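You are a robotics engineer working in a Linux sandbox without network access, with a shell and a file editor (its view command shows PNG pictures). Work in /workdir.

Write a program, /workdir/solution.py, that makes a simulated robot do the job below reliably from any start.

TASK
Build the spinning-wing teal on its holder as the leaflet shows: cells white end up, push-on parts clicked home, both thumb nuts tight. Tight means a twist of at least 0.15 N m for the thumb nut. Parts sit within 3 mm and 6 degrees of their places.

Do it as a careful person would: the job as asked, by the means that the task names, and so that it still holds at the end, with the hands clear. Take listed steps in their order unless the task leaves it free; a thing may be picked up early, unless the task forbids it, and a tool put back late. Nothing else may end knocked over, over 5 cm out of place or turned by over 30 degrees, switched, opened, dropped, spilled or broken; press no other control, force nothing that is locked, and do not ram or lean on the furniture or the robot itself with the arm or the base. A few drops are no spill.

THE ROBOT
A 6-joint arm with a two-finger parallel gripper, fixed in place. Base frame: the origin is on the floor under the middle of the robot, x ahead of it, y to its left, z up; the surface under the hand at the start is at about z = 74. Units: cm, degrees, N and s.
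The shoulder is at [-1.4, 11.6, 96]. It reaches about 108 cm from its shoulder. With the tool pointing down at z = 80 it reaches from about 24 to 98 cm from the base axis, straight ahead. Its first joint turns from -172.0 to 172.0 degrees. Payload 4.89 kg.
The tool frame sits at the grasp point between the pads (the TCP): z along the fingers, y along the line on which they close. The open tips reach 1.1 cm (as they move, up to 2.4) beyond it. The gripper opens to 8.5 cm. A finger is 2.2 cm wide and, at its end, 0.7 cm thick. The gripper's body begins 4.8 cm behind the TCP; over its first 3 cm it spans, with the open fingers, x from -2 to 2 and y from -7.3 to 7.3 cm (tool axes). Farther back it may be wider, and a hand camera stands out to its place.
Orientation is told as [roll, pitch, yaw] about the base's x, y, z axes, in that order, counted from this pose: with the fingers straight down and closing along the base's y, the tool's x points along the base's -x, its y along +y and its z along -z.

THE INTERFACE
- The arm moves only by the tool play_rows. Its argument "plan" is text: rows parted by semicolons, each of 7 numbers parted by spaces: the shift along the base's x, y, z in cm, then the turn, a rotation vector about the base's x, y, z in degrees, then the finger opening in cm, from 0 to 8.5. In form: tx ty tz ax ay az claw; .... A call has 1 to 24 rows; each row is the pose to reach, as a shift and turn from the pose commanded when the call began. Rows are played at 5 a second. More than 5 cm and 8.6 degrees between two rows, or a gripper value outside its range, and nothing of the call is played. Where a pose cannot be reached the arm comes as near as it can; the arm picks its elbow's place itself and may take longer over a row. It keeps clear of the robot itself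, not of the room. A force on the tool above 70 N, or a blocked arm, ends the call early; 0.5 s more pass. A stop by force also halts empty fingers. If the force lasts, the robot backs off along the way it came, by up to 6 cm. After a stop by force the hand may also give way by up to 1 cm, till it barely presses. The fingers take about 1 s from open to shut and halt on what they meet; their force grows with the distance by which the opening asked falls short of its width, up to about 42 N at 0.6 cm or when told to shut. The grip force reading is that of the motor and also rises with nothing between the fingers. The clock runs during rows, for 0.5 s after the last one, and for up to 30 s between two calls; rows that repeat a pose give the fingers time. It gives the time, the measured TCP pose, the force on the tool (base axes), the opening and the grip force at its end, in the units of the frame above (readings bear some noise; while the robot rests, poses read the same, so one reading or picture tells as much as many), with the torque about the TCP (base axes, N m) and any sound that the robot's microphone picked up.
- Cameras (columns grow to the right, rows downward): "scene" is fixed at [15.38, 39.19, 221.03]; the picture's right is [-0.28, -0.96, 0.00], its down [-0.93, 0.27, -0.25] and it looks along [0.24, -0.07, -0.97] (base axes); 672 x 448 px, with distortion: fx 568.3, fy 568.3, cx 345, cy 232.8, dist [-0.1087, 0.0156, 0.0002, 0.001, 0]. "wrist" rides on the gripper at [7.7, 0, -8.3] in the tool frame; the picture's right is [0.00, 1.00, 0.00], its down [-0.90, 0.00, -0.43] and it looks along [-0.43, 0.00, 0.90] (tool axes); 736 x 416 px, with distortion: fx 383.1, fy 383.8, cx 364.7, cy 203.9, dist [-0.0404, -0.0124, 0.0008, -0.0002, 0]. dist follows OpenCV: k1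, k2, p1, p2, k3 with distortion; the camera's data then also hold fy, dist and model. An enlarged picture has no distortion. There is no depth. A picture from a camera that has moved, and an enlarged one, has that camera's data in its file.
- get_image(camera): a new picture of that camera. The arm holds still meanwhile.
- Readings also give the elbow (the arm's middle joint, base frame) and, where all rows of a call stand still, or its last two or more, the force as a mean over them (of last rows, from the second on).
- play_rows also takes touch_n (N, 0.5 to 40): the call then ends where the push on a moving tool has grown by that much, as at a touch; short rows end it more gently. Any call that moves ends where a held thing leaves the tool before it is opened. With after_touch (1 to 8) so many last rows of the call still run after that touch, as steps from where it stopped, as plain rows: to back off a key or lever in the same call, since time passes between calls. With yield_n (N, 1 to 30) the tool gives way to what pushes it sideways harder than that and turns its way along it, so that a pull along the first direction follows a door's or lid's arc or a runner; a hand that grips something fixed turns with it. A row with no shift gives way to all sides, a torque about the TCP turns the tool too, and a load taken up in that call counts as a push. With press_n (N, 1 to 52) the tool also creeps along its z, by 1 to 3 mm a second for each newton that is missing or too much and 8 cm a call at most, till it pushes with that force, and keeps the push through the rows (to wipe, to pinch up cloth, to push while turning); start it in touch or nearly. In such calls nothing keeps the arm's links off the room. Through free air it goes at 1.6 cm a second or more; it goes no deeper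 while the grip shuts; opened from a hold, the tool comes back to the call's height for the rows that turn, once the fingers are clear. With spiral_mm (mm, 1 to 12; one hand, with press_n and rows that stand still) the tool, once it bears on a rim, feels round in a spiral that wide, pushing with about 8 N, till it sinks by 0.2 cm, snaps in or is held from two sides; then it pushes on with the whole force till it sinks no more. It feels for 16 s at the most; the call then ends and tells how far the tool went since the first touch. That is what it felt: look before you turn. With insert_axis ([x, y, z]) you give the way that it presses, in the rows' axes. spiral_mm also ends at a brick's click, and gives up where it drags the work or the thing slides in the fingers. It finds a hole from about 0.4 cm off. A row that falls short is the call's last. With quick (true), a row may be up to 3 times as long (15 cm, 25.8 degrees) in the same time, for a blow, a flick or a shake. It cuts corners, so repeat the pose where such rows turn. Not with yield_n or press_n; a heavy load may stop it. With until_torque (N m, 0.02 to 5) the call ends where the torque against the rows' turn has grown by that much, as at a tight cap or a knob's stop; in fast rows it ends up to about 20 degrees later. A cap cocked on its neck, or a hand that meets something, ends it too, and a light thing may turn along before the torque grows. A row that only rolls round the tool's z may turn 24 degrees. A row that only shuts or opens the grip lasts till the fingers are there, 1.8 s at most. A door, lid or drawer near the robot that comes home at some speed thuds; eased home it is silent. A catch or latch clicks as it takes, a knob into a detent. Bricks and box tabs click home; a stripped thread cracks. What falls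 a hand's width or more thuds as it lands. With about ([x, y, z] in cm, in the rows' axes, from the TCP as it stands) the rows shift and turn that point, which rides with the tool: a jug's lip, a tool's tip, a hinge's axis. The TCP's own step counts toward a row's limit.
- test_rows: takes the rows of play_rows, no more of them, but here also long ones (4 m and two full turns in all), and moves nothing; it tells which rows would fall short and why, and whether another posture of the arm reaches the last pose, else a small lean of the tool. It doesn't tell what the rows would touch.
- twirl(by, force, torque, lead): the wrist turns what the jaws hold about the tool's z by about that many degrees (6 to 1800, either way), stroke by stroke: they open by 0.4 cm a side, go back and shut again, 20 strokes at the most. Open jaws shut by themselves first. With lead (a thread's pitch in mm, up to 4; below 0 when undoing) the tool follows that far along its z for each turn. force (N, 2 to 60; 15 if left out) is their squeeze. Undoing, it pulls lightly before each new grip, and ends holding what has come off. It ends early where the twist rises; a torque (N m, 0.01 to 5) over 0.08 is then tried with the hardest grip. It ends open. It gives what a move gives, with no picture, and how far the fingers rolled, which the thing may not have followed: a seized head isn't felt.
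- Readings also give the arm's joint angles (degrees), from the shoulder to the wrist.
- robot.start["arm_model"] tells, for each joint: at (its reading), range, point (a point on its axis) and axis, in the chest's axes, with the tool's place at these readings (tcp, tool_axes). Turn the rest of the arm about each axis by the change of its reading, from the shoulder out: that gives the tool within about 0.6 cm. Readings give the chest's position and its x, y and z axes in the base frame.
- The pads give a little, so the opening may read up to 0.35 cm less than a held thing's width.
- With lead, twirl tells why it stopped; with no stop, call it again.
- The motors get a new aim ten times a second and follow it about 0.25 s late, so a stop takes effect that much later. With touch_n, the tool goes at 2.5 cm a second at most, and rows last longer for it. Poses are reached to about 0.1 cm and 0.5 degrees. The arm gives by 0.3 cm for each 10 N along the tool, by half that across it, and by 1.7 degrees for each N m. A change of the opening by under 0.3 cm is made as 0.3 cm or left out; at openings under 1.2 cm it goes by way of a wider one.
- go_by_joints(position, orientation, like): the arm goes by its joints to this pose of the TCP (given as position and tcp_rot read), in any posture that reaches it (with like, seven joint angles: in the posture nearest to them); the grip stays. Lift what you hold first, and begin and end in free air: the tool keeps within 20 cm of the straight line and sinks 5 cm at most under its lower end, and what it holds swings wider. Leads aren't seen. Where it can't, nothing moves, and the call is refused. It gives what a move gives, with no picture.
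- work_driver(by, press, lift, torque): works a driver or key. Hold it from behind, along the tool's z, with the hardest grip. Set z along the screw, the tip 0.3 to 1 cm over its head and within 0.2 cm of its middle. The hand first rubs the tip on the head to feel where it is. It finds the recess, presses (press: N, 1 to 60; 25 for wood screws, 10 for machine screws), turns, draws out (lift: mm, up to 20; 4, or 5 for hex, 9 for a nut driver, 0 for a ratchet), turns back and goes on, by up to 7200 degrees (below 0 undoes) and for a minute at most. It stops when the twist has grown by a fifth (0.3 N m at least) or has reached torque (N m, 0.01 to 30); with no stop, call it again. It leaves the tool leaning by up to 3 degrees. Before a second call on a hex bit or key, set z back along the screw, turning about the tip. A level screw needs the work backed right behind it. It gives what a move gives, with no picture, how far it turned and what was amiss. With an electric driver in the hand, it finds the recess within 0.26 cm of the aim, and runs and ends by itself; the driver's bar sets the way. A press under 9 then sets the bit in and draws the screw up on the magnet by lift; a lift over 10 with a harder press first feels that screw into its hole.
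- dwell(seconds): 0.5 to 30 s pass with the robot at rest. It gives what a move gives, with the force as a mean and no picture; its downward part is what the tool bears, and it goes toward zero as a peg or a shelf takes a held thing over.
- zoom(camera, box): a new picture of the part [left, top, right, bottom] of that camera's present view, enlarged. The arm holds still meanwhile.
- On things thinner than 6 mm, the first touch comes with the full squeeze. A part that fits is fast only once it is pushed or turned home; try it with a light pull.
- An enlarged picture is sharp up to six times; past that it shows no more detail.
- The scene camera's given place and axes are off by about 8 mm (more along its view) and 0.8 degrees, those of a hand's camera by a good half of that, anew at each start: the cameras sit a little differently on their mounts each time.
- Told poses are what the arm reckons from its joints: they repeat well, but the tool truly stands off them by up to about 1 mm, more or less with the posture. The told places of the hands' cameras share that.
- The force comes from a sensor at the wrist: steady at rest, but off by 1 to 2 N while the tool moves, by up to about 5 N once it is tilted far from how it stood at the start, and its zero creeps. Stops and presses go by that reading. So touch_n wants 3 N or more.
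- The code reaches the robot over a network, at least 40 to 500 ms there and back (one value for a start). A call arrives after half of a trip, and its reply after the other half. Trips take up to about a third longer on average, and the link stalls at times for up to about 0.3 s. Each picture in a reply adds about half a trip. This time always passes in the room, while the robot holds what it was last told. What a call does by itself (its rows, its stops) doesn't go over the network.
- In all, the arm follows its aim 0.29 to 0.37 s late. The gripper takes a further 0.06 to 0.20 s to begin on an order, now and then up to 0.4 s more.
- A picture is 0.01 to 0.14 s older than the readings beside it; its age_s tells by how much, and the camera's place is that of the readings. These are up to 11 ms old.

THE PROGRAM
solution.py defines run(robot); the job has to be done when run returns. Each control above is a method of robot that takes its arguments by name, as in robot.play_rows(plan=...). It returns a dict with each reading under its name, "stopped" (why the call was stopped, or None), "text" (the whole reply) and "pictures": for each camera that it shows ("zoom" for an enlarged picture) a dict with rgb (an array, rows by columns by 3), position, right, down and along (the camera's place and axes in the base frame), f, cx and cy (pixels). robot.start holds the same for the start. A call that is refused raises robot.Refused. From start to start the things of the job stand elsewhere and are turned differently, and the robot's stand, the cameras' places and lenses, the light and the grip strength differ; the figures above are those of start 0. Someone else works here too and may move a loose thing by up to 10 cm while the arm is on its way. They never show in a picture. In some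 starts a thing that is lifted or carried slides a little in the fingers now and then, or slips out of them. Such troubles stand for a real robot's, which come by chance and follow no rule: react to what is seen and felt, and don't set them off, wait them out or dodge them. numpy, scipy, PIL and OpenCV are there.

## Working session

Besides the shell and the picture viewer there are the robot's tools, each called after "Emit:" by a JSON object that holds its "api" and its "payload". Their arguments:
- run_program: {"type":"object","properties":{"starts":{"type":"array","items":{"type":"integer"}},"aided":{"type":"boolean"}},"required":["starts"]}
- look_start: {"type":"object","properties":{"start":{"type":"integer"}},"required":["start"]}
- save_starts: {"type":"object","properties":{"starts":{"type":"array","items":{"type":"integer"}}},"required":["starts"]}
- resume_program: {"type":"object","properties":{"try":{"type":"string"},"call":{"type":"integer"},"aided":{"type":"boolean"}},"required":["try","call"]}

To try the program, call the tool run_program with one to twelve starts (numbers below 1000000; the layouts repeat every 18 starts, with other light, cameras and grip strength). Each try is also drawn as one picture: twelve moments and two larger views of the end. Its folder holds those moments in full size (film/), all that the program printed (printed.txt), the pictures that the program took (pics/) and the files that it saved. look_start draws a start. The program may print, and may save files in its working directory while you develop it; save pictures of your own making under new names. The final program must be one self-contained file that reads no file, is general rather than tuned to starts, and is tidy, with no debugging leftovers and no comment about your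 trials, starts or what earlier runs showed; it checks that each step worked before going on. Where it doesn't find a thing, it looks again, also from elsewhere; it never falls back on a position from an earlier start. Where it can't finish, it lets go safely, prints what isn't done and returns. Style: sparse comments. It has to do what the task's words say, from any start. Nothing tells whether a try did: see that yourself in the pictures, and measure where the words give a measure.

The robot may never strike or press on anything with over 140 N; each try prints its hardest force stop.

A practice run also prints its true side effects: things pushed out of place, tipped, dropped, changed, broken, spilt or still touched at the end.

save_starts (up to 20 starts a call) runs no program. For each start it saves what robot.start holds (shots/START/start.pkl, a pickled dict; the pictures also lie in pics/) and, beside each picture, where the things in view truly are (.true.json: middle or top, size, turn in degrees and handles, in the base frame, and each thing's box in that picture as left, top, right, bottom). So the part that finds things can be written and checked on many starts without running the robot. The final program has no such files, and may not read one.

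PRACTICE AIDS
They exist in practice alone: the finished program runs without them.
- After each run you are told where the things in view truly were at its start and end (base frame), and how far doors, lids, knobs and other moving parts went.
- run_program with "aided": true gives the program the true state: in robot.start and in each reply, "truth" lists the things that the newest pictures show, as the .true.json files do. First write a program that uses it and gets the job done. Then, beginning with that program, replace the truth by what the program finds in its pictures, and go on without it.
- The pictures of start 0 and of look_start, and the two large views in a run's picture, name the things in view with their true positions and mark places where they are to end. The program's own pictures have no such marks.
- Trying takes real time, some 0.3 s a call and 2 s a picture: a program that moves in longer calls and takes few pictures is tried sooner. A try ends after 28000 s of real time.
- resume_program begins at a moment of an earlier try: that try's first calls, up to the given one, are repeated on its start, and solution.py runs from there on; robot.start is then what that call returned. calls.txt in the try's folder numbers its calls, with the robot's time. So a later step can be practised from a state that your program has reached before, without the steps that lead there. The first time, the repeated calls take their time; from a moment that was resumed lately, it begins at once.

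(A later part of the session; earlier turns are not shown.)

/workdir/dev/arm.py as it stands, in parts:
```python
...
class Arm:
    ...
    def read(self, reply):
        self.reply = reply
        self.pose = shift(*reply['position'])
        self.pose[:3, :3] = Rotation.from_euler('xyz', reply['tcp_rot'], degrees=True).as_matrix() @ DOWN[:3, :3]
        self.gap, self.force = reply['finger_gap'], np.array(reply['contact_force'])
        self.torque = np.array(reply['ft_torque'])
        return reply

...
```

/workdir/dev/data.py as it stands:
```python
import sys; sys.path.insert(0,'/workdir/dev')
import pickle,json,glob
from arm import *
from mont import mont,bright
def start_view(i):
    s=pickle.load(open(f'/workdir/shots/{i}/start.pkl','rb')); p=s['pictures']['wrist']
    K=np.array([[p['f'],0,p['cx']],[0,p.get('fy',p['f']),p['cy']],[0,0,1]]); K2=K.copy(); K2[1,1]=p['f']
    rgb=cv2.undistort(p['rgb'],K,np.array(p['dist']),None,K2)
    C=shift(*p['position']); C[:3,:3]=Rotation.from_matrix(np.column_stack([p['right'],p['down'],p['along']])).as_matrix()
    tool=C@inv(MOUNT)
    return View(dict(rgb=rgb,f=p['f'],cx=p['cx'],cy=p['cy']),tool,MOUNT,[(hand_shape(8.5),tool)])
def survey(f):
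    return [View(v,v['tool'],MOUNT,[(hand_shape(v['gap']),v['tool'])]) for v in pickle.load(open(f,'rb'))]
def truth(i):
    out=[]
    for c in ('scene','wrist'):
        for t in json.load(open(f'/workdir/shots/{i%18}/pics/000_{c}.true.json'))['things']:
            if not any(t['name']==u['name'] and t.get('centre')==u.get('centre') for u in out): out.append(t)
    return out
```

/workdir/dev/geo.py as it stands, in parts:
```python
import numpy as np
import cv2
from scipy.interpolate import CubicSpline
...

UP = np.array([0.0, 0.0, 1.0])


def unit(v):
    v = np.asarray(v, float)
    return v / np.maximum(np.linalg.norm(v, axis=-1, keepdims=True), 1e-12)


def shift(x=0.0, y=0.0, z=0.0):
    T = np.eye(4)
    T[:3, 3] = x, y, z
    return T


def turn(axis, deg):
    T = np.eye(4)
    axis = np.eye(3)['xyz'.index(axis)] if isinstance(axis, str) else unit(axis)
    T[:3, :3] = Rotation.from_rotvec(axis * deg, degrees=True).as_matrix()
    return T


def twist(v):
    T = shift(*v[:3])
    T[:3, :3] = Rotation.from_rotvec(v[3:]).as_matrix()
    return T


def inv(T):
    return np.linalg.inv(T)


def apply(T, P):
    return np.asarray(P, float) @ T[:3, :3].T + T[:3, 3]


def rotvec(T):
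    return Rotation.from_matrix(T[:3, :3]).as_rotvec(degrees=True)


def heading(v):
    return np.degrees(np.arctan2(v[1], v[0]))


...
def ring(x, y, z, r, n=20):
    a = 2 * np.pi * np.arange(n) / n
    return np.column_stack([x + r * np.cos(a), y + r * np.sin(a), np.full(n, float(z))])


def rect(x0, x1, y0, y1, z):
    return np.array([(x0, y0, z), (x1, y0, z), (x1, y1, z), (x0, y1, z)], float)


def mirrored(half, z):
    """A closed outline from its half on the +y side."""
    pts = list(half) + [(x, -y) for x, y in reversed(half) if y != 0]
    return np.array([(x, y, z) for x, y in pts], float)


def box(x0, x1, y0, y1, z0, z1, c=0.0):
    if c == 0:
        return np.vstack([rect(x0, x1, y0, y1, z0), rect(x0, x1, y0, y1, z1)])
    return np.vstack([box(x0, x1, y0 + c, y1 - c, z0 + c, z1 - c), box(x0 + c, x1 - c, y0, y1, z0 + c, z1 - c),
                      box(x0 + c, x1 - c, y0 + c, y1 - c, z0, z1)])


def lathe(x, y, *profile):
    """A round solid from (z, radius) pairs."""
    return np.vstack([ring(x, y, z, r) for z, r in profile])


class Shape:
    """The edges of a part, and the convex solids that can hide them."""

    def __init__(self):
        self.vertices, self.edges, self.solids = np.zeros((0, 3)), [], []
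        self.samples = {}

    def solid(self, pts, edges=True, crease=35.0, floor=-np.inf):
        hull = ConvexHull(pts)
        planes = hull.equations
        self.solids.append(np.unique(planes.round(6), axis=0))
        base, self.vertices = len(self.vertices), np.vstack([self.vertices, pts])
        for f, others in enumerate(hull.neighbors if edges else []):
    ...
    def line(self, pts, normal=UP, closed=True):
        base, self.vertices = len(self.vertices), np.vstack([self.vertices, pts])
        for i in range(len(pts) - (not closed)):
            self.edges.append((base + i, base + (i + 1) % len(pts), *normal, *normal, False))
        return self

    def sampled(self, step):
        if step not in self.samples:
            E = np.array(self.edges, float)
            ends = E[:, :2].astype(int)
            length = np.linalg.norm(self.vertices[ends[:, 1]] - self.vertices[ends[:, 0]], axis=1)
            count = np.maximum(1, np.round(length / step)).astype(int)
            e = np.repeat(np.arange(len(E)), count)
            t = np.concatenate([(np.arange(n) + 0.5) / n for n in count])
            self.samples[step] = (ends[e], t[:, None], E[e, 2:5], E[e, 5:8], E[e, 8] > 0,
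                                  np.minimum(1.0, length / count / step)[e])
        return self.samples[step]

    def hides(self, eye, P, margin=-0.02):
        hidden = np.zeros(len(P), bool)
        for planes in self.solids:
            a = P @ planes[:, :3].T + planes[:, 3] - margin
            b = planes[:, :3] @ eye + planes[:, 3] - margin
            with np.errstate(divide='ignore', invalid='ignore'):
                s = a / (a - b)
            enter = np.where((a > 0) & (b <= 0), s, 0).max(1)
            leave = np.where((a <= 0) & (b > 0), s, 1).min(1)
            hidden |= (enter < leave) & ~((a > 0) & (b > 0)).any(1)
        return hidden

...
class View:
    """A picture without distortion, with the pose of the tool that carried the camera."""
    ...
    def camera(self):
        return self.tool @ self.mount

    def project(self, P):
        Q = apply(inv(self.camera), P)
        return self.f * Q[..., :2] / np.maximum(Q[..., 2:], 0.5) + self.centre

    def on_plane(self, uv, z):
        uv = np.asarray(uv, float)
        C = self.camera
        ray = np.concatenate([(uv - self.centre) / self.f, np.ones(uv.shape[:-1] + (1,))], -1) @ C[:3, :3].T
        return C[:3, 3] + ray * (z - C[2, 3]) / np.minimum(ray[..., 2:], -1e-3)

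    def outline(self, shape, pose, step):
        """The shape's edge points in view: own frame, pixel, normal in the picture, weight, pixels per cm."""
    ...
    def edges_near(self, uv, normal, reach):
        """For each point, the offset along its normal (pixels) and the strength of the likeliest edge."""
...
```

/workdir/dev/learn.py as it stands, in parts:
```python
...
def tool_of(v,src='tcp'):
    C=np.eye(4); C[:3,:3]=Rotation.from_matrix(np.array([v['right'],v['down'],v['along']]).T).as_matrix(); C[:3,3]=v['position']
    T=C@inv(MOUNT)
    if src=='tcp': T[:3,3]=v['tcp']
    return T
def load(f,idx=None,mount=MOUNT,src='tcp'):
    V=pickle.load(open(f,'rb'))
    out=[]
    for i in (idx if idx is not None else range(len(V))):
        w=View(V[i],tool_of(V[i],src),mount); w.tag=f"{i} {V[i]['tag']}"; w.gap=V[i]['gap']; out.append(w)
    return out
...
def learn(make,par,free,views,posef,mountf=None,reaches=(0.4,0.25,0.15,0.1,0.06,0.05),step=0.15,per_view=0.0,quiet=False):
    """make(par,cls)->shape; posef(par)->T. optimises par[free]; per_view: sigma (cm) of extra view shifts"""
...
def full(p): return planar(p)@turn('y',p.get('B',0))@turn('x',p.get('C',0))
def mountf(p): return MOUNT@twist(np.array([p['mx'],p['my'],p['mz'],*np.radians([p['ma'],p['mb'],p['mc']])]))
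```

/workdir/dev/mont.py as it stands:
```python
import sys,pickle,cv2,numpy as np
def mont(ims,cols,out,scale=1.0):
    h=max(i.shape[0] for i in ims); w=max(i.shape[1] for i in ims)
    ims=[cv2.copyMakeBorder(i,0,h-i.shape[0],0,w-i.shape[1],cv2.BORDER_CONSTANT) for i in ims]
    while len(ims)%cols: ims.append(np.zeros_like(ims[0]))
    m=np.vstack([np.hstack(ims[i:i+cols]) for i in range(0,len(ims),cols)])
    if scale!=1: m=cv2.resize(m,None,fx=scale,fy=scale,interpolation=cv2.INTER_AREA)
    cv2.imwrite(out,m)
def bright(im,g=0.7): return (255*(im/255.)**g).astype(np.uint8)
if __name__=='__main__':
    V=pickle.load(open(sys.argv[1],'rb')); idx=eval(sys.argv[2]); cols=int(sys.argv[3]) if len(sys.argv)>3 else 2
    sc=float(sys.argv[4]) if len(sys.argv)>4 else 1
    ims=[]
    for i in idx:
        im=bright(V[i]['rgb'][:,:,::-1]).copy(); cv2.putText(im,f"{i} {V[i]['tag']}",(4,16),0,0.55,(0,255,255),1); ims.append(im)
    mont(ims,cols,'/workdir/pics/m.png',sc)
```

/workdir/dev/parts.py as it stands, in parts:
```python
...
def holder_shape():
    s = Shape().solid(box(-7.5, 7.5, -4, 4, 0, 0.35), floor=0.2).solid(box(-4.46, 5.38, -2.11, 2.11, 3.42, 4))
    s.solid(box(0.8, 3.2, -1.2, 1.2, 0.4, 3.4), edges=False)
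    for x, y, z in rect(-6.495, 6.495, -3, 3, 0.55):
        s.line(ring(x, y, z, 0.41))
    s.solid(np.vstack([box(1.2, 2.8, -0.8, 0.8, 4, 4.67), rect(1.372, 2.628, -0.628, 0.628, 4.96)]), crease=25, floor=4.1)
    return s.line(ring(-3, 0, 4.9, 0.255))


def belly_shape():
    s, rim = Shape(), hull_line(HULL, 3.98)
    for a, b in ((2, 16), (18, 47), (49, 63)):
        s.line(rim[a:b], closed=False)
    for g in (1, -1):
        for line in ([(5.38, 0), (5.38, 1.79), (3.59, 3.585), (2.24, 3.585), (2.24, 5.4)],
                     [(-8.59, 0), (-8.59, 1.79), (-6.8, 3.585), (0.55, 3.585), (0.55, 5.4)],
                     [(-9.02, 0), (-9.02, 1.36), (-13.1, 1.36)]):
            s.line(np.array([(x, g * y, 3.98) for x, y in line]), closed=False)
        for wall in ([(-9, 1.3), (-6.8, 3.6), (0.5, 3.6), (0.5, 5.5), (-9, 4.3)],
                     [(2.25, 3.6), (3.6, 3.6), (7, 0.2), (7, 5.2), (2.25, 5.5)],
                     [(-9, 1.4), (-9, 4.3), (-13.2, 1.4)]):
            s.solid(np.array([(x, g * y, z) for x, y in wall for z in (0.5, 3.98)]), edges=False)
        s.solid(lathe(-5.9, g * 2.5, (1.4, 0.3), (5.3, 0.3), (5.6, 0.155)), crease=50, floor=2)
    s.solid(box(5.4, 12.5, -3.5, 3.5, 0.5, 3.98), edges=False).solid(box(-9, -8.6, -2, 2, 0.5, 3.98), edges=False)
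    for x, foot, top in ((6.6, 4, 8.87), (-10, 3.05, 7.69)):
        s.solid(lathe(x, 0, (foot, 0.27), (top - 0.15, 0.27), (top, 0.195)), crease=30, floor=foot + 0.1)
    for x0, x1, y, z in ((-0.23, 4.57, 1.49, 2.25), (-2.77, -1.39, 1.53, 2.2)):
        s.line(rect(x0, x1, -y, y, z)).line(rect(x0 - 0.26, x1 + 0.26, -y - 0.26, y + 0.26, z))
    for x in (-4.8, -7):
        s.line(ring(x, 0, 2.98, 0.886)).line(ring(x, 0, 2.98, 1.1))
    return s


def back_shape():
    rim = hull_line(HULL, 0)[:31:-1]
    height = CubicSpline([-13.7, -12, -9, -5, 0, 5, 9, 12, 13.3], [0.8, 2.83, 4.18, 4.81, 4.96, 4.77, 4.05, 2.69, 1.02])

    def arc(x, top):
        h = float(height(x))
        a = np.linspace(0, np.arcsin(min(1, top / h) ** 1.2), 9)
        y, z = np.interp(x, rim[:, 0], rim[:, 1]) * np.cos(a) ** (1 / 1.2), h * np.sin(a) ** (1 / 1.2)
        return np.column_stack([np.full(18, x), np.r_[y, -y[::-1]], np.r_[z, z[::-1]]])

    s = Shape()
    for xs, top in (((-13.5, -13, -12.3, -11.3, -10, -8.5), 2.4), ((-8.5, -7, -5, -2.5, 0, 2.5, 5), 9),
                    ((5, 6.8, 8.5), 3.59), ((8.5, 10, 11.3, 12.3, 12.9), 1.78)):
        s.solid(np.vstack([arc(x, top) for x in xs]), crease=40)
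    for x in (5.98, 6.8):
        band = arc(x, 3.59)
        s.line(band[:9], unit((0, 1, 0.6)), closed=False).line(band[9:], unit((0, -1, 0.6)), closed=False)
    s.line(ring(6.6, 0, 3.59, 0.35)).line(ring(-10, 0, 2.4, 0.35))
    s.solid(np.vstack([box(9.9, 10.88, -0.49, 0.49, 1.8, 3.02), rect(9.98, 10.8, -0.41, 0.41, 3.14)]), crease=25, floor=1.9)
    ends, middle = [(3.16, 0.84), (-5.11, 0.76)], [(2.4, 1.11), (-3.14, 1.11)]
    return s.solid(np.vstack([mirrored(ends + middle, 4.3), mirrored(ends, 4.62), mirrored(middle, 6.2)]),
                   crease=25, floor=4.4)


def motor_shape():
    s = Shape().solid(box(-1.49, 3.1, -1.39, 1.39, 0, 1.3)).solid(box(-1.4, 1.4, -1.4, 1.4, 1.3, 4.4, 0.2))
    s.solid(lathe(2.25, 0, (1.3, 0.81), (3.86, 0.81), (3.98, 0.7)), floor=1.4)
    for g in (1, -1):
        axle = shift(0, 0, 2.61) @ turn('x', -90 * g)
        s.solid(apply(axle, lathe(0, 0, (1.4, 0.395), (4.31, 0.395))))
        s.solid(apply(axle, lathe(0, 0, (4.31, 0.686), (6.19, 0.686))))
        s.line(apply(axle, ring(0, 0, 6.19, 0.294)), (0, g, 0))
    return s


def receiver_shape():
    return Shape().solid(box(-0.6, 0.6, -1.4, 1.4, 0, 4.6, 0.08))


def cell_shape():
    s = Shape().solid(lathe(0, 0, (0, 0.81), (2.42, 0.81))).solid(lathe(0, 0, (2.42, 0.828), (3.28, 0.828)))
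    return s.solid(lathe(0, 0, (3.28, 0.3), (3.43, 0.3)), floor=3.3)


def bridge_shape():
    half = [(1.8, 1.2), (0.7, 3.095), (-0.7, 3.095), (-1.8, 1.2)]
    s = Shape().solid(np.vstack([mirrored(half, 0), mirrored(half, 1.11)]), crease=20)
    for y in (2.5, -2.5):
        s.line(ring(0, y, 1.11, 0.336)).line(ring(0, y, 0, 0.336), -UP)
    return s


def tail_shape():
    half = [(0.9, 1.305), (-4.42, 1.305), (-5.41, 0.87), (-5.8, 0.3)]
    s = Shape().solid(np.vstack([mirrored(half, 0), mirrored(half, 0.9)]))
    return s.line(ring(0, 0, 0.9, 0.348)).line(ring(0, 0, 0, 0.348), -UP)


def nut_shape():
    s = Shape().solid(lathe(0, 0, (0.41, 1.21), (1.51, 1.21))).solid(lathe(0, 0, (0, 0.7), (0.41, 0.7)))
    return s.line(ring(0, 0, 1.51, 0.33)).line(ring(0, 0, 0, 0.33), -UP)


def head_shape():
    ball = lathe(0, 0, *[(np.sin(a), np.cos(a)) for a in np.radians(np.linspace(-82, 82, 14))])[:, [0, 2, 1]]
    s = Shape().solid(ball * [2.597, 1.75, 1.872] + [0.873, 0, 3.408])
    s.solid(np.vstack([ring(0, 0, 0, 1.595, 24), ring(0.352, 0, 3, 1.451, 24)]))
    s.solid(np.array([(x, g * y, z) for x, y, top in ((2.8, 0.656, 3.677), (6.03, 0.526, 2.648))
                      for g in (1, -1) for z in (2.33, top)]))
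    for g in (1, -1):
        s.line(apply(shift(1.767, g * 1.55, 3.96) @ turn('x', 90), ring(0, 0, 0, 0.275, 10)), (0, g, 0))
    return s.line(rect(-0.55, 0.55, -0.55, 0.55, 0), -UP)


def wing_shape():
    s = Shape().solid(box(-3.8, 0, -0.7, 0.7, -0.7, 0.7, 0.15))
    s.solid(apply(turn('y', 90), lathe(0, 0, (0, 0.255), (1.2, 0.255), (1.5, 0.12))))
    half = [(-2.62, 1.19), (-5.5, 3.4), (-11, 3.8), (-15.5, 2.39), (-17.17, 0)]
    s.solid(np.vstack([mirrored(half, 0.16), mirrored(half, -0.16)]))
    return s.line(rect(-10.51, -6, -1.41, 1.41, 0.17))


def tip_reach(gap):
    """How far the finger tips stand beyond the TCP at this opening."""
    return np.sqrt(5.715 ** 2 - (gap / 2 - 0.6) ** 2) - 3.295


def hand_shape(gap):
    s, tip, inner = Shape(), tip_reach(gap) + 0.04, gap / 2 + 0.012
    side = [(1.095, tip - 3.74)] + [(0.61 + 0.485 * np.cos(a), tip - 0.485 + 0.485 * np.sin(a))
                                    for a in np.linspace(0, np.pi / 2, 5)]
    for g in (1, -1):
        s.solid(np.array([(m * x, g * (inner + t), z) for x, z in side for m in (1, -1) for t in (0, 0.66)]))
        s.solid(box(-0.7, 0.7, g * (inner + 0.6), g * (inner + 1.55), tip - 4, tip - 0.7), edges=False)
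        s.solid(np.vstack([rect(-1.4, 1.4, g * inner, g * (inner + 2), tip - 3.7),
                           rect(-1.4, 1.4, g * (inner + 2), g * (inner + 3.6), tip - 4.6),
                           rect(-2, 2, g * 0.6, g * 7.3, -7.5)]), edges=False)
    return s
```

View /workdir/pics/m.png

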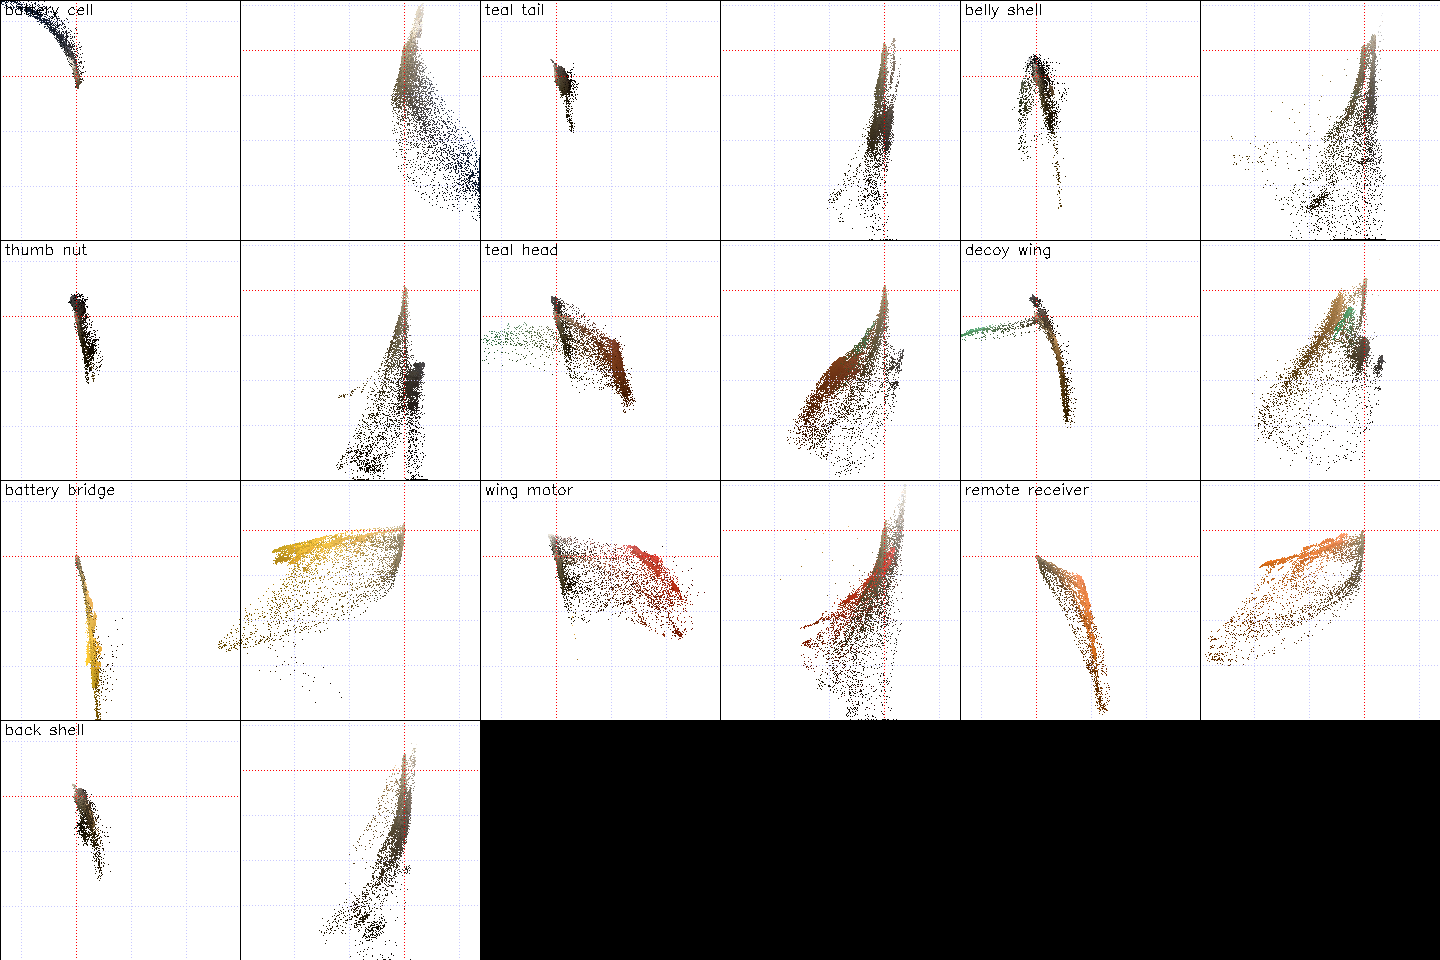

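```bash
cd /workdir && python3 - <<'E'
import re
g=open('dev/geo.py').read()
g=g.replace('''        self.vertices, self.edges, self.solids = np.zeros((0, 3)), [], []
        self.samples = {}

    def solid(self, pts, edges=True, crease=35.0, floor=-np.inf):
        hull = ConvexHull(pts)
        planes = hull.equations
        self.solids.append(np.unique(planes.round(6), axis=0))
''','''        self.vertices, self.edges, self.solids, self.patches = np.zeros((0, 3)), [], [], []
        self.samples = {}

    def solid(self, pts, paint=None, edges=True, crease=35.0, floor=-np.inf):
        hull = ConvexHull(pts)
        planes, middle = hull.equations, (pts.min(0) + pts.max(0)) / 2
        self.solids.append(Solid(np.unique(planes.round(6), axis=0), pts, middle,
                                 np.linalg.norm(pts - middle, axis=1).max(), paint))
''')
g=g.replace('''    def sampled(self, step):''','''    def patch(self, pts, paint, normal=UP):
        self.patches.append((pts, paint, np.array(normal)))
        return self

    def sampled(self, step):''')
g=g.replace('''        for planes in self.solids:
            a = P @ planes[:, :3].T + planes[:, 3] - margin
''','''        sight = unit(P - eye)
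        for planes, _, middle, radius, _ in self.solids:
            k = np.flatnonzero(np.linalg.norm(np.cross(sight, middle - eye), axis=1) < radius + abs(margin))
            a = P[k] @ planes[:, :3].T + planes[:, 3] - margin
''').replace("            hidden |= (enter","            hidden[k] |= (enter")
g=g.replace("UP = np.array([0.0, 0.0, 1.0])\n","UP = np.array([0.0, 0.0, 1.0])\nTABLE = 74.0\nSolid = namedtuple('Solid', 'planes points middle radius paint')\n")
g=g.replace("import numpy as np\n","from collections import namedtuple\nfrom functools import cached_property, lru_cache\n\nimport numpy as np\n")
g=g.replace("The edges of a part, and the convex solids that can hide them.","A part as convex solids, with the edges and colours that it shows.")
open('dev/geo.py','w').write(g)

p=open('dev/parts.py').read()
def rep(a,b):
    global p
    assert a in p,a
    p=p.replace(a,b)
rep("box(-7.5, 7.5, -4, 4, 0, 0.35), floor=0.2).solid(box(-4.46, 5.38, -2.11, 2.11, 3.42, 4))","box(-7.5, 7.5, -4, 4, 0, 0.35), 'olive', floor=0.2)\n    s.solid(box(-4.46, 5.38, -2.11, 2.11, 3.42, 4), 'olive')")
rep("    return s.line(ring(-3, 0, 4.9, 0.255))","    return s.line(ring(-3, 0, 4.9, 0.255)).patch(rect(1.3, 2.7, -0.7, 0.7, 4.96), 'pale')")
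rep("    for x in (-4.8, -7):\n        s.line(ring(x, 0, 2.98, 0.886)).line(ring(x, 0, 2.98, 1.1))\n    return s",
"""    for x in (-4.8, -7):
        s.line(ring(x, 0, 2.98, 0.886)).line(ring(x, 0, 2.98, 1.1))
    cavity = mirrored([(5.38, 1.79), (3.59, 3.585), (-6.8, 3.585), (-8.59, 1.79)], 3.98)
    return s.patch(rim, 'pale').patch(cavity, 'dark').patch(rect(-13.2, -9, -1.36, 1.36, 3.98), None)""")
rep("for x in xs]), crease=40)","for x in xs]), 'brown', crease=40)")
rep("                   crease=25, floor=4.4)","                   'brown', crease=25, floor=4.4)")
rep("box(-1.49, 3.1, -1.39, 1.39, 0, 1.3)).solid(box(-1.4, 1.4, -1.4, 1.4, 1.3, 4.4, 0.2))","box(-1.49, 3.1, -1.39, 1.39, 0, 1.3), 'dark').solid(box(-1.4, 1.4, -1.4, 1.4, 1.3, 4.4, 0.2), 'red')")
rep("(3.98, 0.7)), floor=1.4)","(3.98, 0.7)), floor=1.4).patch(ring(2.25, 0, 3.98, 0.7), 'pale')")
rep("(6.19, 0.686))))","(6.19, 0.686))), 'yellow')")
rep("0, 4.6, 0.08))","0, 4.6, 0.08), 'orange')")
rep("(2.42, 0.81))).solid(lathe(0, 0, (2.42, 0.828), (3.28, 0.828)))","(2.42, 0.81)), 'blue').solid(lathe(0, 0, (2.42, 0.828), (3.28, 0.828)), 'white')")
rep("(3.43, 0.3)), floor","(3.43, 0.3)), 'white', floor")
rep("mirrored(half, 1.11)]), crease","mirrored(half, 1.11)]), 'yellow', crease")
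rep("mirrored(half, 0.9)]))","mirrored(half, 0.9)]), 'dark')")
rep("(1.51, 1.21))).solid(lathe(0, 0, (0, 0.7), (0.41, 0.7)))","(1.51, 1.21)), 'black').solid(lathe(0, 0, (0, 0.7), (0.41, 0.7)), 'black')")
rep("[0.873, 0, 3.408])","[0.873, 0, 3.408], 'rust')")
rep("1.451, 24)]))","1.451, 24)]), 'rust')")
rep("for z in (2.33, top)]))","for z in (2.33, top)]), 'dark')")
rep("-0.7, 0.7, 0.15))","-0.7, 0.7, 0.15), 'black')")
rep("mirrored(half, -0.16)]))\n    return s.line(rect(-10.51, -6, -1.41, 1.41, 0.17))","mirrored(half, -0.16)]), 'brown')\n    green = rect(-10.51, -6, -1.41, 1.41, 0.17)\n    return s.line(green).patch(green, 'green')")
rep("def tip_reach",'''def leaflet_shape():
    tent = np.vstack([rect(0, 19.3, -21, 21, 0), rect(9.5, 9.8, -21, 21, 26.5)])
    foot = np.array([(2.9, -21, 8), (0, -21, 0), (0, 21, 0), (2.9, 21, 8)])
    return Shape().solid(tent, edges=False).line(foot, closed=False).patch(foot, 'paper')


def tip_reach''')
rep("def hand_shape(gap):","@lru_cache(maxsize=64)\ndef hand_shape(gap):")
open('dev/parts.py','w').write(p)
E
cat > dev/see.py <<'E'
from parts import *

# Ranges of lightness, red to green and blue to green, as log ratios to the table's own colour.
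COLOURS = {
    'table': ((-0.5, 0.15), (-0.04, 0.04), (-0.09, 0.03)),
    'pale': ((-0.4, 0.7), (-0.07, 0.07), (0.06, 0.25)),
    'paper': ((-0.9, 0.4), (-0.06, 0.09), (0.045, 0.25)),
    'white': ((-0.1, 0.8), (-0.08, 0.06), (0.06, 0.3)),
    'blue': ((-2.4, -0.4), (-1.2, -0.12), (0.28, 1.2)),
    'black': ((-2.8, -0.75), (-0.1, 0.12), (-0.3, 0.26)),
    'dark': ((-2.8, -0.55), (-0.1, 0.18), (-0.45, 0.26)),
    'brown': ((-1.5, -0.35), (0.01, 0.17), (-0.3, 0.1)),
    'rust': ((-1.7, -0.55), (0.38, 0.8), (-0.95, -0.12)),
    'red': ((-1.1, -0.05), (0.6, 1.4), (-0.6, 0.2)),
    'orange': ((-0.9, 0.1), (0.35, 0.66), (-1.5, -0.18)),
    'yellow': ((-1.1, 0.15), (0.07, 0.26), (-1.8, -0.42)),
    'green': ((-0.8, 0.0), (-1.2, -0.33), (-0.35, 0.05)),
    'olive': ((-1.9, -0.35), (-0.36, -0.09), (-0.6, 0.02)),
}
ROUGH, FINE = (0.7, 0.45, 0.3, 0.2, 0.12), (0.2, 0.12, 0.08, 0.05, 0.05)
Item = namedtuple('Item', 'shape pose slack carried', defaults=[False])


def radians(slack):
    return np.r_[slack[:3], np.radians(slack[3:])]


def measure(view, shape, pose, reach):
    """Edge points, how far (cm) the picture's edges lie from them, the way that tells, and how clear they are."""
    step = np.clip(0.8 * reach, 0.1, 0.3) * (1.6 if np.ptp(shape.vertices, axis=0).max() > 12 else 1)
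    P, uv, normal, weight, scale, _ = view.outline(shape, pose, step)
    if len(P) == 0:
        return P, weight, P, weight, weight, reach
    reach = max(reach, 1.8 / np.median(scale))
    offset, strength = view.edges_near(uv, normal, reach * np.median(scale))
    W, C = apply(pose, P), view.camera
    depth = (W - C[:3, 3]) @ C[:3, 2]
    way = np.column_stack([normal, -((uv - view.centre) * normal).sum(1) / view.f]) @ C[:3, :3].T
    return W, offset * depth / view.f, way, weight, np.clip((strength - 0.012) / 0.04, 0, 1), reach


def adjust(items, views, reaches, mount_slack=None):
    """Moves the items, and the camera's mount if it has slack, till their edges lie on those in the views.

    A slack tells how far a pose may be off, in cm and degrees, in base axes or, for carried items, tool axes.
    Returns the poses, the share of each item's edges that was found, and the mount."""
    slack = np.concatenate([radians(i.slack) for i in items] + [radians(mount_slack or [1e-4] * 6)])
    pivots = [shift(*apply(i.pose, i.shape.middle)) for i in items]
    x, mount = np.zeros(len(slack)), views[0].mount
    poses, scores = [i.pose for i in items], []
    for reach in reaches:
        rows, scores = [], []
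        for n, (item, pose) in enumerate(zip(items, poses)):
            found = total = 0.0
            for view in views:
                frame = view.tool if item.carried else np.eye(4)
                W, d, way, weight, clear, width = measure(view, item.shape, frame @ pose, reach)
                J, C = np.zeros((len(W), len(x))), view.camera
                a, b = way @ frame[:3, :3], way @ C[:3, :3]
                lever = apply(inv(frame), W) - apply(pose, item.shape.middle)
                J[:, 6 * n:6 * n + 6] = np.hstack([a, np.cross(lever, a)])
                J[:, -6:] = -np.hstack([b, np.cross(apply(inv(C), W), b)])
                trust = weight * clear * 25 / (25 + weight.sum()) / (width / 3) ** 2
                rows.append((J, d, trust, np.full(len(d), width / 2.5)))
                found, total = found + weight @ (clear * (abs(d) < 0.6 * width)), total + weight.sum()
            scores.append(found / (total + 3))
        J, d, trust, width = (np.concatenate(c) for c in zip(*rows))
        step = np.zeros(len(x))
        for soft in (2.0, 1.4, 1.0, 1.0):
            w = trust / (1 + ((d - J @ step) / (soft * width)) ** 2) ** 2
            step = np.linalg.solve(J.T @ (w[:, None] * J) + np.diag(slack ** -2), J.T @ (w * d) - x / slack ** 2)
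        x += step
        poses = [c @ twist(x[6 * n:6 * n + 6]) @ inv(c) @ i.pose for n, (i, c) in enumerate(zip(items, pivots))]
        for view in views if mount_slack else []:
            view.mount = mount @ twist(x[-6:])
    return poses, scores, views[0].mount


def fit(shape, pose, views, slack, reaches=FINE, carried=False):
    poses, scores, _ = adjust([Item(shape, pose, slack, carried)], views, reaches)
    return poses[0], scores[0]


def fill(canvas, uv, value):
    corners = cv2.convexHull(np.round(np.clip(uv, -4000, 4000) * 8).astype(np.int32))
    cv2.fillConvexPoly(canvas, corners, value, shift=3)


class Colours:
    """Where each colour shows in a wide view, less what the hand and known things cover."""

    def __init__(self, view, middle):
        self.view, self.free = view, np.ones(view.rgb.shape[:2], np.float32)
        self.cover(*view.blockers[0], 5)
        x = np.log(cv2.GaussianBlur(view.rgb.astype(np.float32), (0, 0), 0.8) + 12)
        x = np.dstack([x.mean(2), x[..., 0] - x[..., 1], x[..., 2] - x[..., 1]])
        v, u = (k.ravel() for k in np.mgrid[2:view.size[1]:6, 2:view.size[0]:6])
        away = np.linalg.norm((view.on_plane(np.column_stack([u, v]), TABLE)[:, :2] - middle) / [1, 2.4], axis=1)
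        away[self.free[v, u] == 0] = np.inf
        table = x[v, u][away <= max(19.0, np.percentile(away, 15))]
        table = table[table[:, 0] > np.median(table[:, 0]) - 0.2]
        self.logs, self.maps = x - np.median(table, axis=0), {}

    def __getitem__(self, paint):
        if paint not in self.maps:
            low, high = np.array(COLOURS[paint], np.float32).T
            outside = np.maximum(low - self.logs, self.logs - high) / np.float32([0.15, 0.03, 0.03])
            self.maps[paint] = np.clip(1 - outside, 0, 1).prod(2)
        return self.maps[paint] * self.free

    def cover(self, shape, pose, margin=1):
        mask = np.zeros(self.free.shape, np.uint8)
        for solid in shape.solids:
            fill(mask, self.view.project(apply(pose, solid.points)), 1)
        self.free[cv2.dilate(mask, np.ones((2 * margin + 1,) * 2, np.uint8)) > 0] = 0

    def scale(self, p):
        return self.view.f / np.linalg.norm(p - self.view.camera[:3, 3])

    def spots(self, paint, radius, count):
        """The pixels where a patch of this paint and about this radius stands out most."""
        r = radius * self.scale(self.view.on_plane(self.view.centre, TABLE))
        shows = self[paint]
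        level = cv2.GaussianBlur(shows, (0, 0), 0.6 * r) - 0.8 * cv2.blur(shows, (int(4 * r),) * 2)
        v, u = np.nonzero((level == cv2.dilate(level, np.ones((int(2 * r) + 1,) * 2, np.uint8))) & (level > 0.12))
        return np.column_stack([u, v])[np.argsort(-level[v, u])[:count]]

    def match(self, shape, pose, reach, maps):
        """Slides the shape's painted likeness over the view; the best score, and the pose that gives it."""
        view, eye = self.view, apply(inv(pose), self.view.camera[:3, 3])
        layers = [(s.points, s.paint) for s in sorted(shape.solids, key=lambda s: -np.linalg.norm(s.middle - eye))]
        layers += [(pts, paint) for pts, paint, normal in shape.patches if (eye - pts[0]) @ normal > 0]
        layers = [(view.project(apply(pose, pts)), paint) for pts, paint in layers]
        painted = np.vstack([uv for uv, paint in layers if paint])
        middle = apply(pose, shape.middle)
        scale = self.scale(middle)
        rim, reach = int(0.5 * scale) + 2, int(reach * scale) + 1
        low, high = np.floor(painted.min(0)).astype(int) - rim, np.ceil(painted.max(0)).astype(int) + rim
        if (high - low).max() > 1200:
            return 0.0, pose
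        names, labels = [None] + shape.paints, np.zeros((high - low)[::-1], np.uint8)
        for uv, paint in layers:
            fill(labels, uv - low, names.index(paint) + 1)
        around = (cv2.dilate(np.uint8(labels > 1), np.ones((2 * rim - 1,) * 2, np.uint8)) > 0) & (labels == 0)

        def mean(image, mask):
            window = cv2.warpAffine(image, np.float32([[1, 0, reach - low[0]], [0, 1, reach - low[1]]]),
                                    tuple(int(k) for k in high - low + 2 * reach), flags=cv2.INTER_NEAREST)
            return cv2.matchTemplate(window, np.float32(mask), cv2.TM_CCORR) / max(mask.sum(), 1)

        areas = np.array([(labels == k + 2).sum() for k in range(len(shape.paints))])
        level = sum(w * mean(maps[paint], labels == k + 2)
                    for k, (paint, w) in enumerate(zip(shape.paints, areas ** 0.5 / max(1, (areas ** 0.5).sum()))))
        level = level - 0.6 * mean(maps[shape.paints[areas.argmax()]], around)
        _, score, _, at = cv2.minMaxLoc(level)
        return score, shift(*view.on_plane(view.project(middle) + at - reach, middle[2]) - middle) @ pose


def resting(shape, attitude, x=0.0, y=0.0):
    """The pose of the shape on the table, turned by attitude, with its middle over x, y."""
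    T = shift()
    T[:3, :3] = attitude[:3, :3]
    middle = apply(T, shape.middle)
    return shift(x - middle[0], y - middle[1], TABLE - apply(T, shape.vertices)[:, 2].min()) @ T


def candidates(kind, colours, rests):
    """Likely poses of this kind of part in one view, with their scores."""
    shape, out = kind.shape, []
    maps = {paint: colours[paint] for paint in shape.paints}
    marks = [s.middle for s in shape.solids if s.paint == kind.mark] + [p[0].mean(0) for p in shape.patches if p[1] == kind.mark]
    for uv in colours.spots(kind.mark, kind.spot, 5):
        tried = []
        for rest in rests:
            round_ = kind.spin == 0 and abs(rest[2, 2]) > 0.9
            for yaw in [0] if round_ else range(0, 360, 15):
                pose = resting(shape, turn('z', yaw) @ rest)
                mark = apply(pose, np.mean(marks, axis=0))
                pose = shift(*colours.view.on_plane(uv, mark[2]) - mark) @ pose
                tried.append(colours.match(shape, pose, kind.spot + 0.5, maps))
        out += [t for t in sorted(tried, key=lambda t: -t[0])[:4] if t[0] > 0.33]
    return out


def search(kind, colours, rests):
    """The best pose of this kind of part in the views, and a score from 0 to 1."""
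    found = sorted(((*t, c) for c in colours for t in candidates(kind, c, rests)), key=lambda t: -t[0])
    best = (None, 0.0)
    for score, pose, c in found[:8]:
        if score > best[1] - 0.1:
            pose, edges = fit(kind.shape, pose, [c.view], kind.slack, ROUGH)
            score = c.match(kind.shape, pose, 0.1, {paint: c[paint] for paint in kind.shape.paints})[0]
            best = max(best, (pose, np.sqrt(max(score, 0) * edges)), key=lambda t: t[1])
    return best
E
python3 - <<'E'
g=open('/workdir/dev/geo.py').read()
g=g.replace('''    def sampled(self, step):''','''    @cached_property
    def middle(self):
        return (self.vertices.min(0) + self.vertices.max(0)) / 2

    @cached_property
    def paints(self):
        return sorted({s.paint for s in self.solids if s.paint} | {p[1] for p in self.patches if p[1]})

    def sampled(self, step):''')
open('/workdir/dev/geo.py','w').write(g)
E
cat > dev/kinds.py <<'E'
from see import *

Kind = namedtuple('Kind', 'name shape mark spot spin rests slack')
FLAT, LEANING = (1.5, 1.5, 0.04, 0.3, 0.3, 20), (1.5, 1.5, 0.15, 4, 4, 20)
UPRIGHT, OVER = shift(), turn('x', 180)
KINDS = {k.name: k for k in (
    Kind('holder', holder_shape(), 'olive', 4.0, 360, [UPRIGHT], FLAT),
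    Kind('wing', wing_shape(), 'green', 1.6, 360, [UPRIGHT], (1.5, 1.5, 1.5, 1, 1, 20)),
    Kind('belly', belly_shape(), 'dark', 4.0, 360, [UPRIGHT], FLAT),
    Kind('back', back_shape(), 'brown', 5.0, 360, [UPRIGHT], FLAT),
    Kind('motor', motor_shape(), 'red', 1.5, 360, [UPRIGHT], FLAT),
    Kind('head', head_shape(), 'rust', 2.0, 360, [turn('x', 90), turn('x', -90)], LEANING),
    Kind('receiver', receiver_shape(), 'orange', 1.6, 180, [turn('y', 90)], FLAT),
    Kind('bridge', bridge_shape(), 'yellow', 2.0, 180, [UPRIGHT], FLAT),
    Kind('cell', cell_shape(), 'white', 0.9, 0, [UPRIGHT], FLAT),
    Kind('tail', tail_shape(), 'dark', 1.8, 360, [UPRIGHT], FLAT),
    Kind('nut', nut_shape(), 'black', 1.3, 0, [UPRIGHT], FLAT),
)}
E
cat > dev/t2.py <<'E'
from data import *
from kinds import *
import time
def draw(v,items,up=1):
    im=bright(v.rgb[:,:,::-1],0.85).copy()
    if up>1: im=cv2.resize(im,None,fx=up,fy=up,interpolation=cv2.INTER_CUBIC)
    for sh,T in items:
        for p in v.outline(sh,T,0.12)[1]:
            q=np.round((p+0.5)*up-0.5).astype(int); im[q[1],q[0]]=(255,0,255)
    return im
if __name__=='__main__':
  for f in sys.argv[1:]:
    i=int(f.split('start')[1].split('/')[0]); V=survey(f); C=[Colours(v,(62,20)) for v in V]; items=[]
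    for name,k in KINDS.items():
        for n in range(1+(name in('wing','cell','nut'))):
            t=time.time(); pose,s=search(k,C,k.rests)
            if pose is None: print(name,'none'); continue
            m=apply(pose,k.shape.middle); T=[x for x in truth(i) if name in x['name'].split() and x['name']!='wing motor' or name=='motor' and 'motor' in x['name']]
            tr=min(T,key=lambda x:np.linalg.norm(m-x['centre'])) if T else None
            print(name,round(s,2),m.round(1),round(heading(pose[:3,0])),tr and ((m-tr['centre']).round(1),tr['yaw']),'%.1fs'%(time.time()-t))
            items.append((k.shape,pose))
            for c in C: c.cover(k.shape,pose)
    mont([draw(v,items) for v in (V[2],V[5] if i==1 else V[3])],2,'/workdir/pics/m.png')
E
cd dev && python3 t2.py ../runs/007_start17/survey.pkl ../runs/007_start1/survey.pkl
```

```text
holder 0.9 [62.  18.3 76.5] 180 None 1.2s
wing 0.86 [ 49.5 -14.7  75.9] 90 (array([ 0.2, -0.7, -0.1]), 0.0) 1.2s
wing 0.81 [ 60.7 -13.7  76. ] 85 (array([ 0.2, -0.7, -0. ]), -6.0) 0.4s
belly 0.83 [63.  34.3 78.2] -12 (array([ 0.2, -0.6, -0.3]), -12.0) 5.0s
back 0.54 [54.9 60.3 77.1] -103 (array([ 0.2, -0.4, -0.1]), 81.0) 3.4s
motor 0.77 [44.1 -0.3 76.2] -92 (array([ 0.1, -0.8, -0. ]), -92.0) 0.8s
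head 0.83 [69.   8.9 75.7] -81 (array([ 0.1, -0.6,  0. ]), -82.0) 1.6s
receiver 0.91 [60.9  9.8 74.6] -128 (array([ 0.2, -0.7,  0. ]), 36.0) 0.2s
bridge 0.94 [41.3 64.  74.6] 111 (array([ 0.2, -0.7,  0.1]), 112.0) 0.5s
cell 0.79 [42.4 54.1 75.7] -4 (array([ 0.1, -1.2,  0.1]), -100.0) 0.2s
cell 0.66 [38.6 37.7 75.7] -1 (array([ 0.3, -0.6,  0.1]), -21.0) 0.1s
tail 0.97 [50.   7.6 74.4] 34 (array([ 0.2, -0.8,  0. ]), 34.0) 0.9s
nut 0.9 [42.2 46.2 74.8] 1 (array([ 0.3, -0.5,  0.1]), -40.0) 0.1s
nut 0.87 [82.1 56.8 74.8] 2 (array([ 0.1, -0.8,  0.1]), -130.0) 0.1s
holder 0.84 [66.1 23.8 76.5] -180 None 1.2s
wing 0.86 [54.4 -9.6 75.1] 91 (array([ 0.2, -0.4, -0.9]), 1.0) 0.9s
wing 0.86 [65.6 -9.3 75.2] 90 (array([ 0.3, -0.3, -0.8]), 0.0) 0.3s
belly 0.8 [47.  29.8 78.2] -75 (array([-0.3, -0.3, -0.3]), -76.0) 4.8s
back 0.58 [76.4 54.  77.1] 179 (array([-1.1, -1. , -0.1]), -179.0) 3.5s
motor 0.72 [47.5  6.5 76.2] -128 (array([ 0.1, -0.8, -0. ]), -129.0) 1.0s
head 0.8 [61.9  9.9 75.7] 95 (array([-0.2, -1. ,  0. ]), 97.0) 1.7s
receiver 0.86 [78.8 18.7 74.6] 168 (array([-0.4, -0.3, -0. ]), 171.0) 0.2s
bridge 0.9 [72.5 39.3 74.6] 169 (array([-0.4, -0.7,  0.1]), -11.0) 0.8s
cell 0.64 [61.  40.8 75.7] 6 (array([-0.2, -0.9,  0.1]), -128.0) 0.2s
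cell 0.64 [72.5 76.  75.7] 0 (array([-0.6, -0.8,  0.1]), -125.0) 0.1s
tail 0.93 [77.4 29.4 74.4] -86 (array([-0.5, -0.5,  0. ]), -86.0) 0.9s
nut 0.94 [48.8 57.2 74.8] 0 (array([ 0.2, -0.4,  0.1]), 16.0) 0.1s
nut 0.91 [57.8 60.  74.8] 0 (array([-0.2, -0.5,  0.1]), -54.0) 0.1s
```

```bash
cd /workdir/dev && cat >> data.py <<'E'
def old_views(f,idx):
    import learn
    M0=learn.mountf(dict(mx=-0.482,my=0.035,mz=0.27,ma=0.586,mb=0.03,mc=-0.15)); V=pickle.load(open(f,'rb')); out=[]
    for i in idx:
        t=learn.tool_of(V[i],'cam'); out.append(View(V[i],t,M0,[(hand_shape(V[i]['gap']),t)]))
    return out
def draw(v,items,up=1,step=0.12):
    im=bright(v.rgb[:,:,::-1],0.75).copy()
    if up>1: im=cv2.resize(im,None,fx=up,fy=up,interpolation=cv2.INTER_CUBIC)
    for sh,T in items:
        for p in v.outline(sh,T,step)[1]:
            q=np.round((p+0.5)*up-0.5).astype(int); im[q[1],q[0]]=(255,0,255)
    return im
E
python3 - <<'E'
from data import *
from kinds import *
p=pickle.load(open('back.pkl','rb')); print({k:round(float(v),2) for k,v in p.items()})
V=old_views('/workdir/runs/005_start0/views.pkl',range(14,25)); sh=KINDS['back'].shape
T=shift(p['X'],p['Y'],74)@turn('z',p['A'])
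T,s=fit(sh,T,V,FLAT,ROUGH+FINE); print(T[:3,3],heading(T[:3,0]),s)
for v in V:
    T1,s=fit(sh,T,[v],FLAT,FINE); print((inv(T)@T1)[:3,3].round(2),round(rotvec(inv(T)@T1)[2],2),round(s,2),end=' | ')
mont([draw(V[i],[(sh,T)]) for i in (0,2,4,6,8,10)],2,'/workdir/pics/m.png')
E
```

```text
{'X': 73.47, 'Y': 50.88, 'Z': 74.04, 'A': 172.37, 'ox': 0.0, 'r0': 5.54, 'r1': 5.78, 'r2': 6.09, 'r3': 5.93, 'r4': 5.52, 'r5': 5.5, 'r6': 5.67, 'r7': 5.79, 'r8': 5.7, 'H0': 0.8, 'H1': 2.83, 'H2': 4.18, 'H3': 4.81, 'H4': 4.96, 'H5': 4.77, 'H6': 4.05, 'H7': 2.69, 'H8': 1.02, 'n': 2.4, 'xa': -8.49, 'xb': 5.0, 'xc': 8.5, 'za': 2.41, 'zb': 3.58, 'zc': 1.77, 'w0': 5.98, 'w1': 6.8, 'hr': 0.35, 'hx': -9.98, 'px': 10.38, 'pw': 0.49, 'pz': 3.14, 'g0': 3.16, 'gw0': 0.84, 'g1': 2.4, 'gw': 1.11, 'g2': -3.14, 'g3': -5.11, 'gw3': 0.76, 'gz0': 4.62, 'gz': 6.2}
[73.46185973 50.88479158 74.04181232] 172.26008859275555 0.7444824272110835
[ 0.02 -0.   -0.01] -0.03 0.77 | [ 0.    0.01 -0.  ] -0.01 0.74 | [ 0.02  0.01 -0.  ] -0.02 0.79 | [-0.02  0.    0.  ] -0.02 0.77 | [-0.  0. -0.] 0.01 0.79 | [-0.    0.01 -0.01] -0.02 0.74 | [ 0.01 -0.02 -0.  ] -0.19 0.71 | [ 0.   -0.02  0.01] 0.04 0.75 | [-0.02 -0.01 -0.01] 0.06 0.74 | [ 0.01  0.01 -0.  ] 0.09 0.57 | [-0.01 -0.01  0.  ] 0.06 0.7 | 
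```

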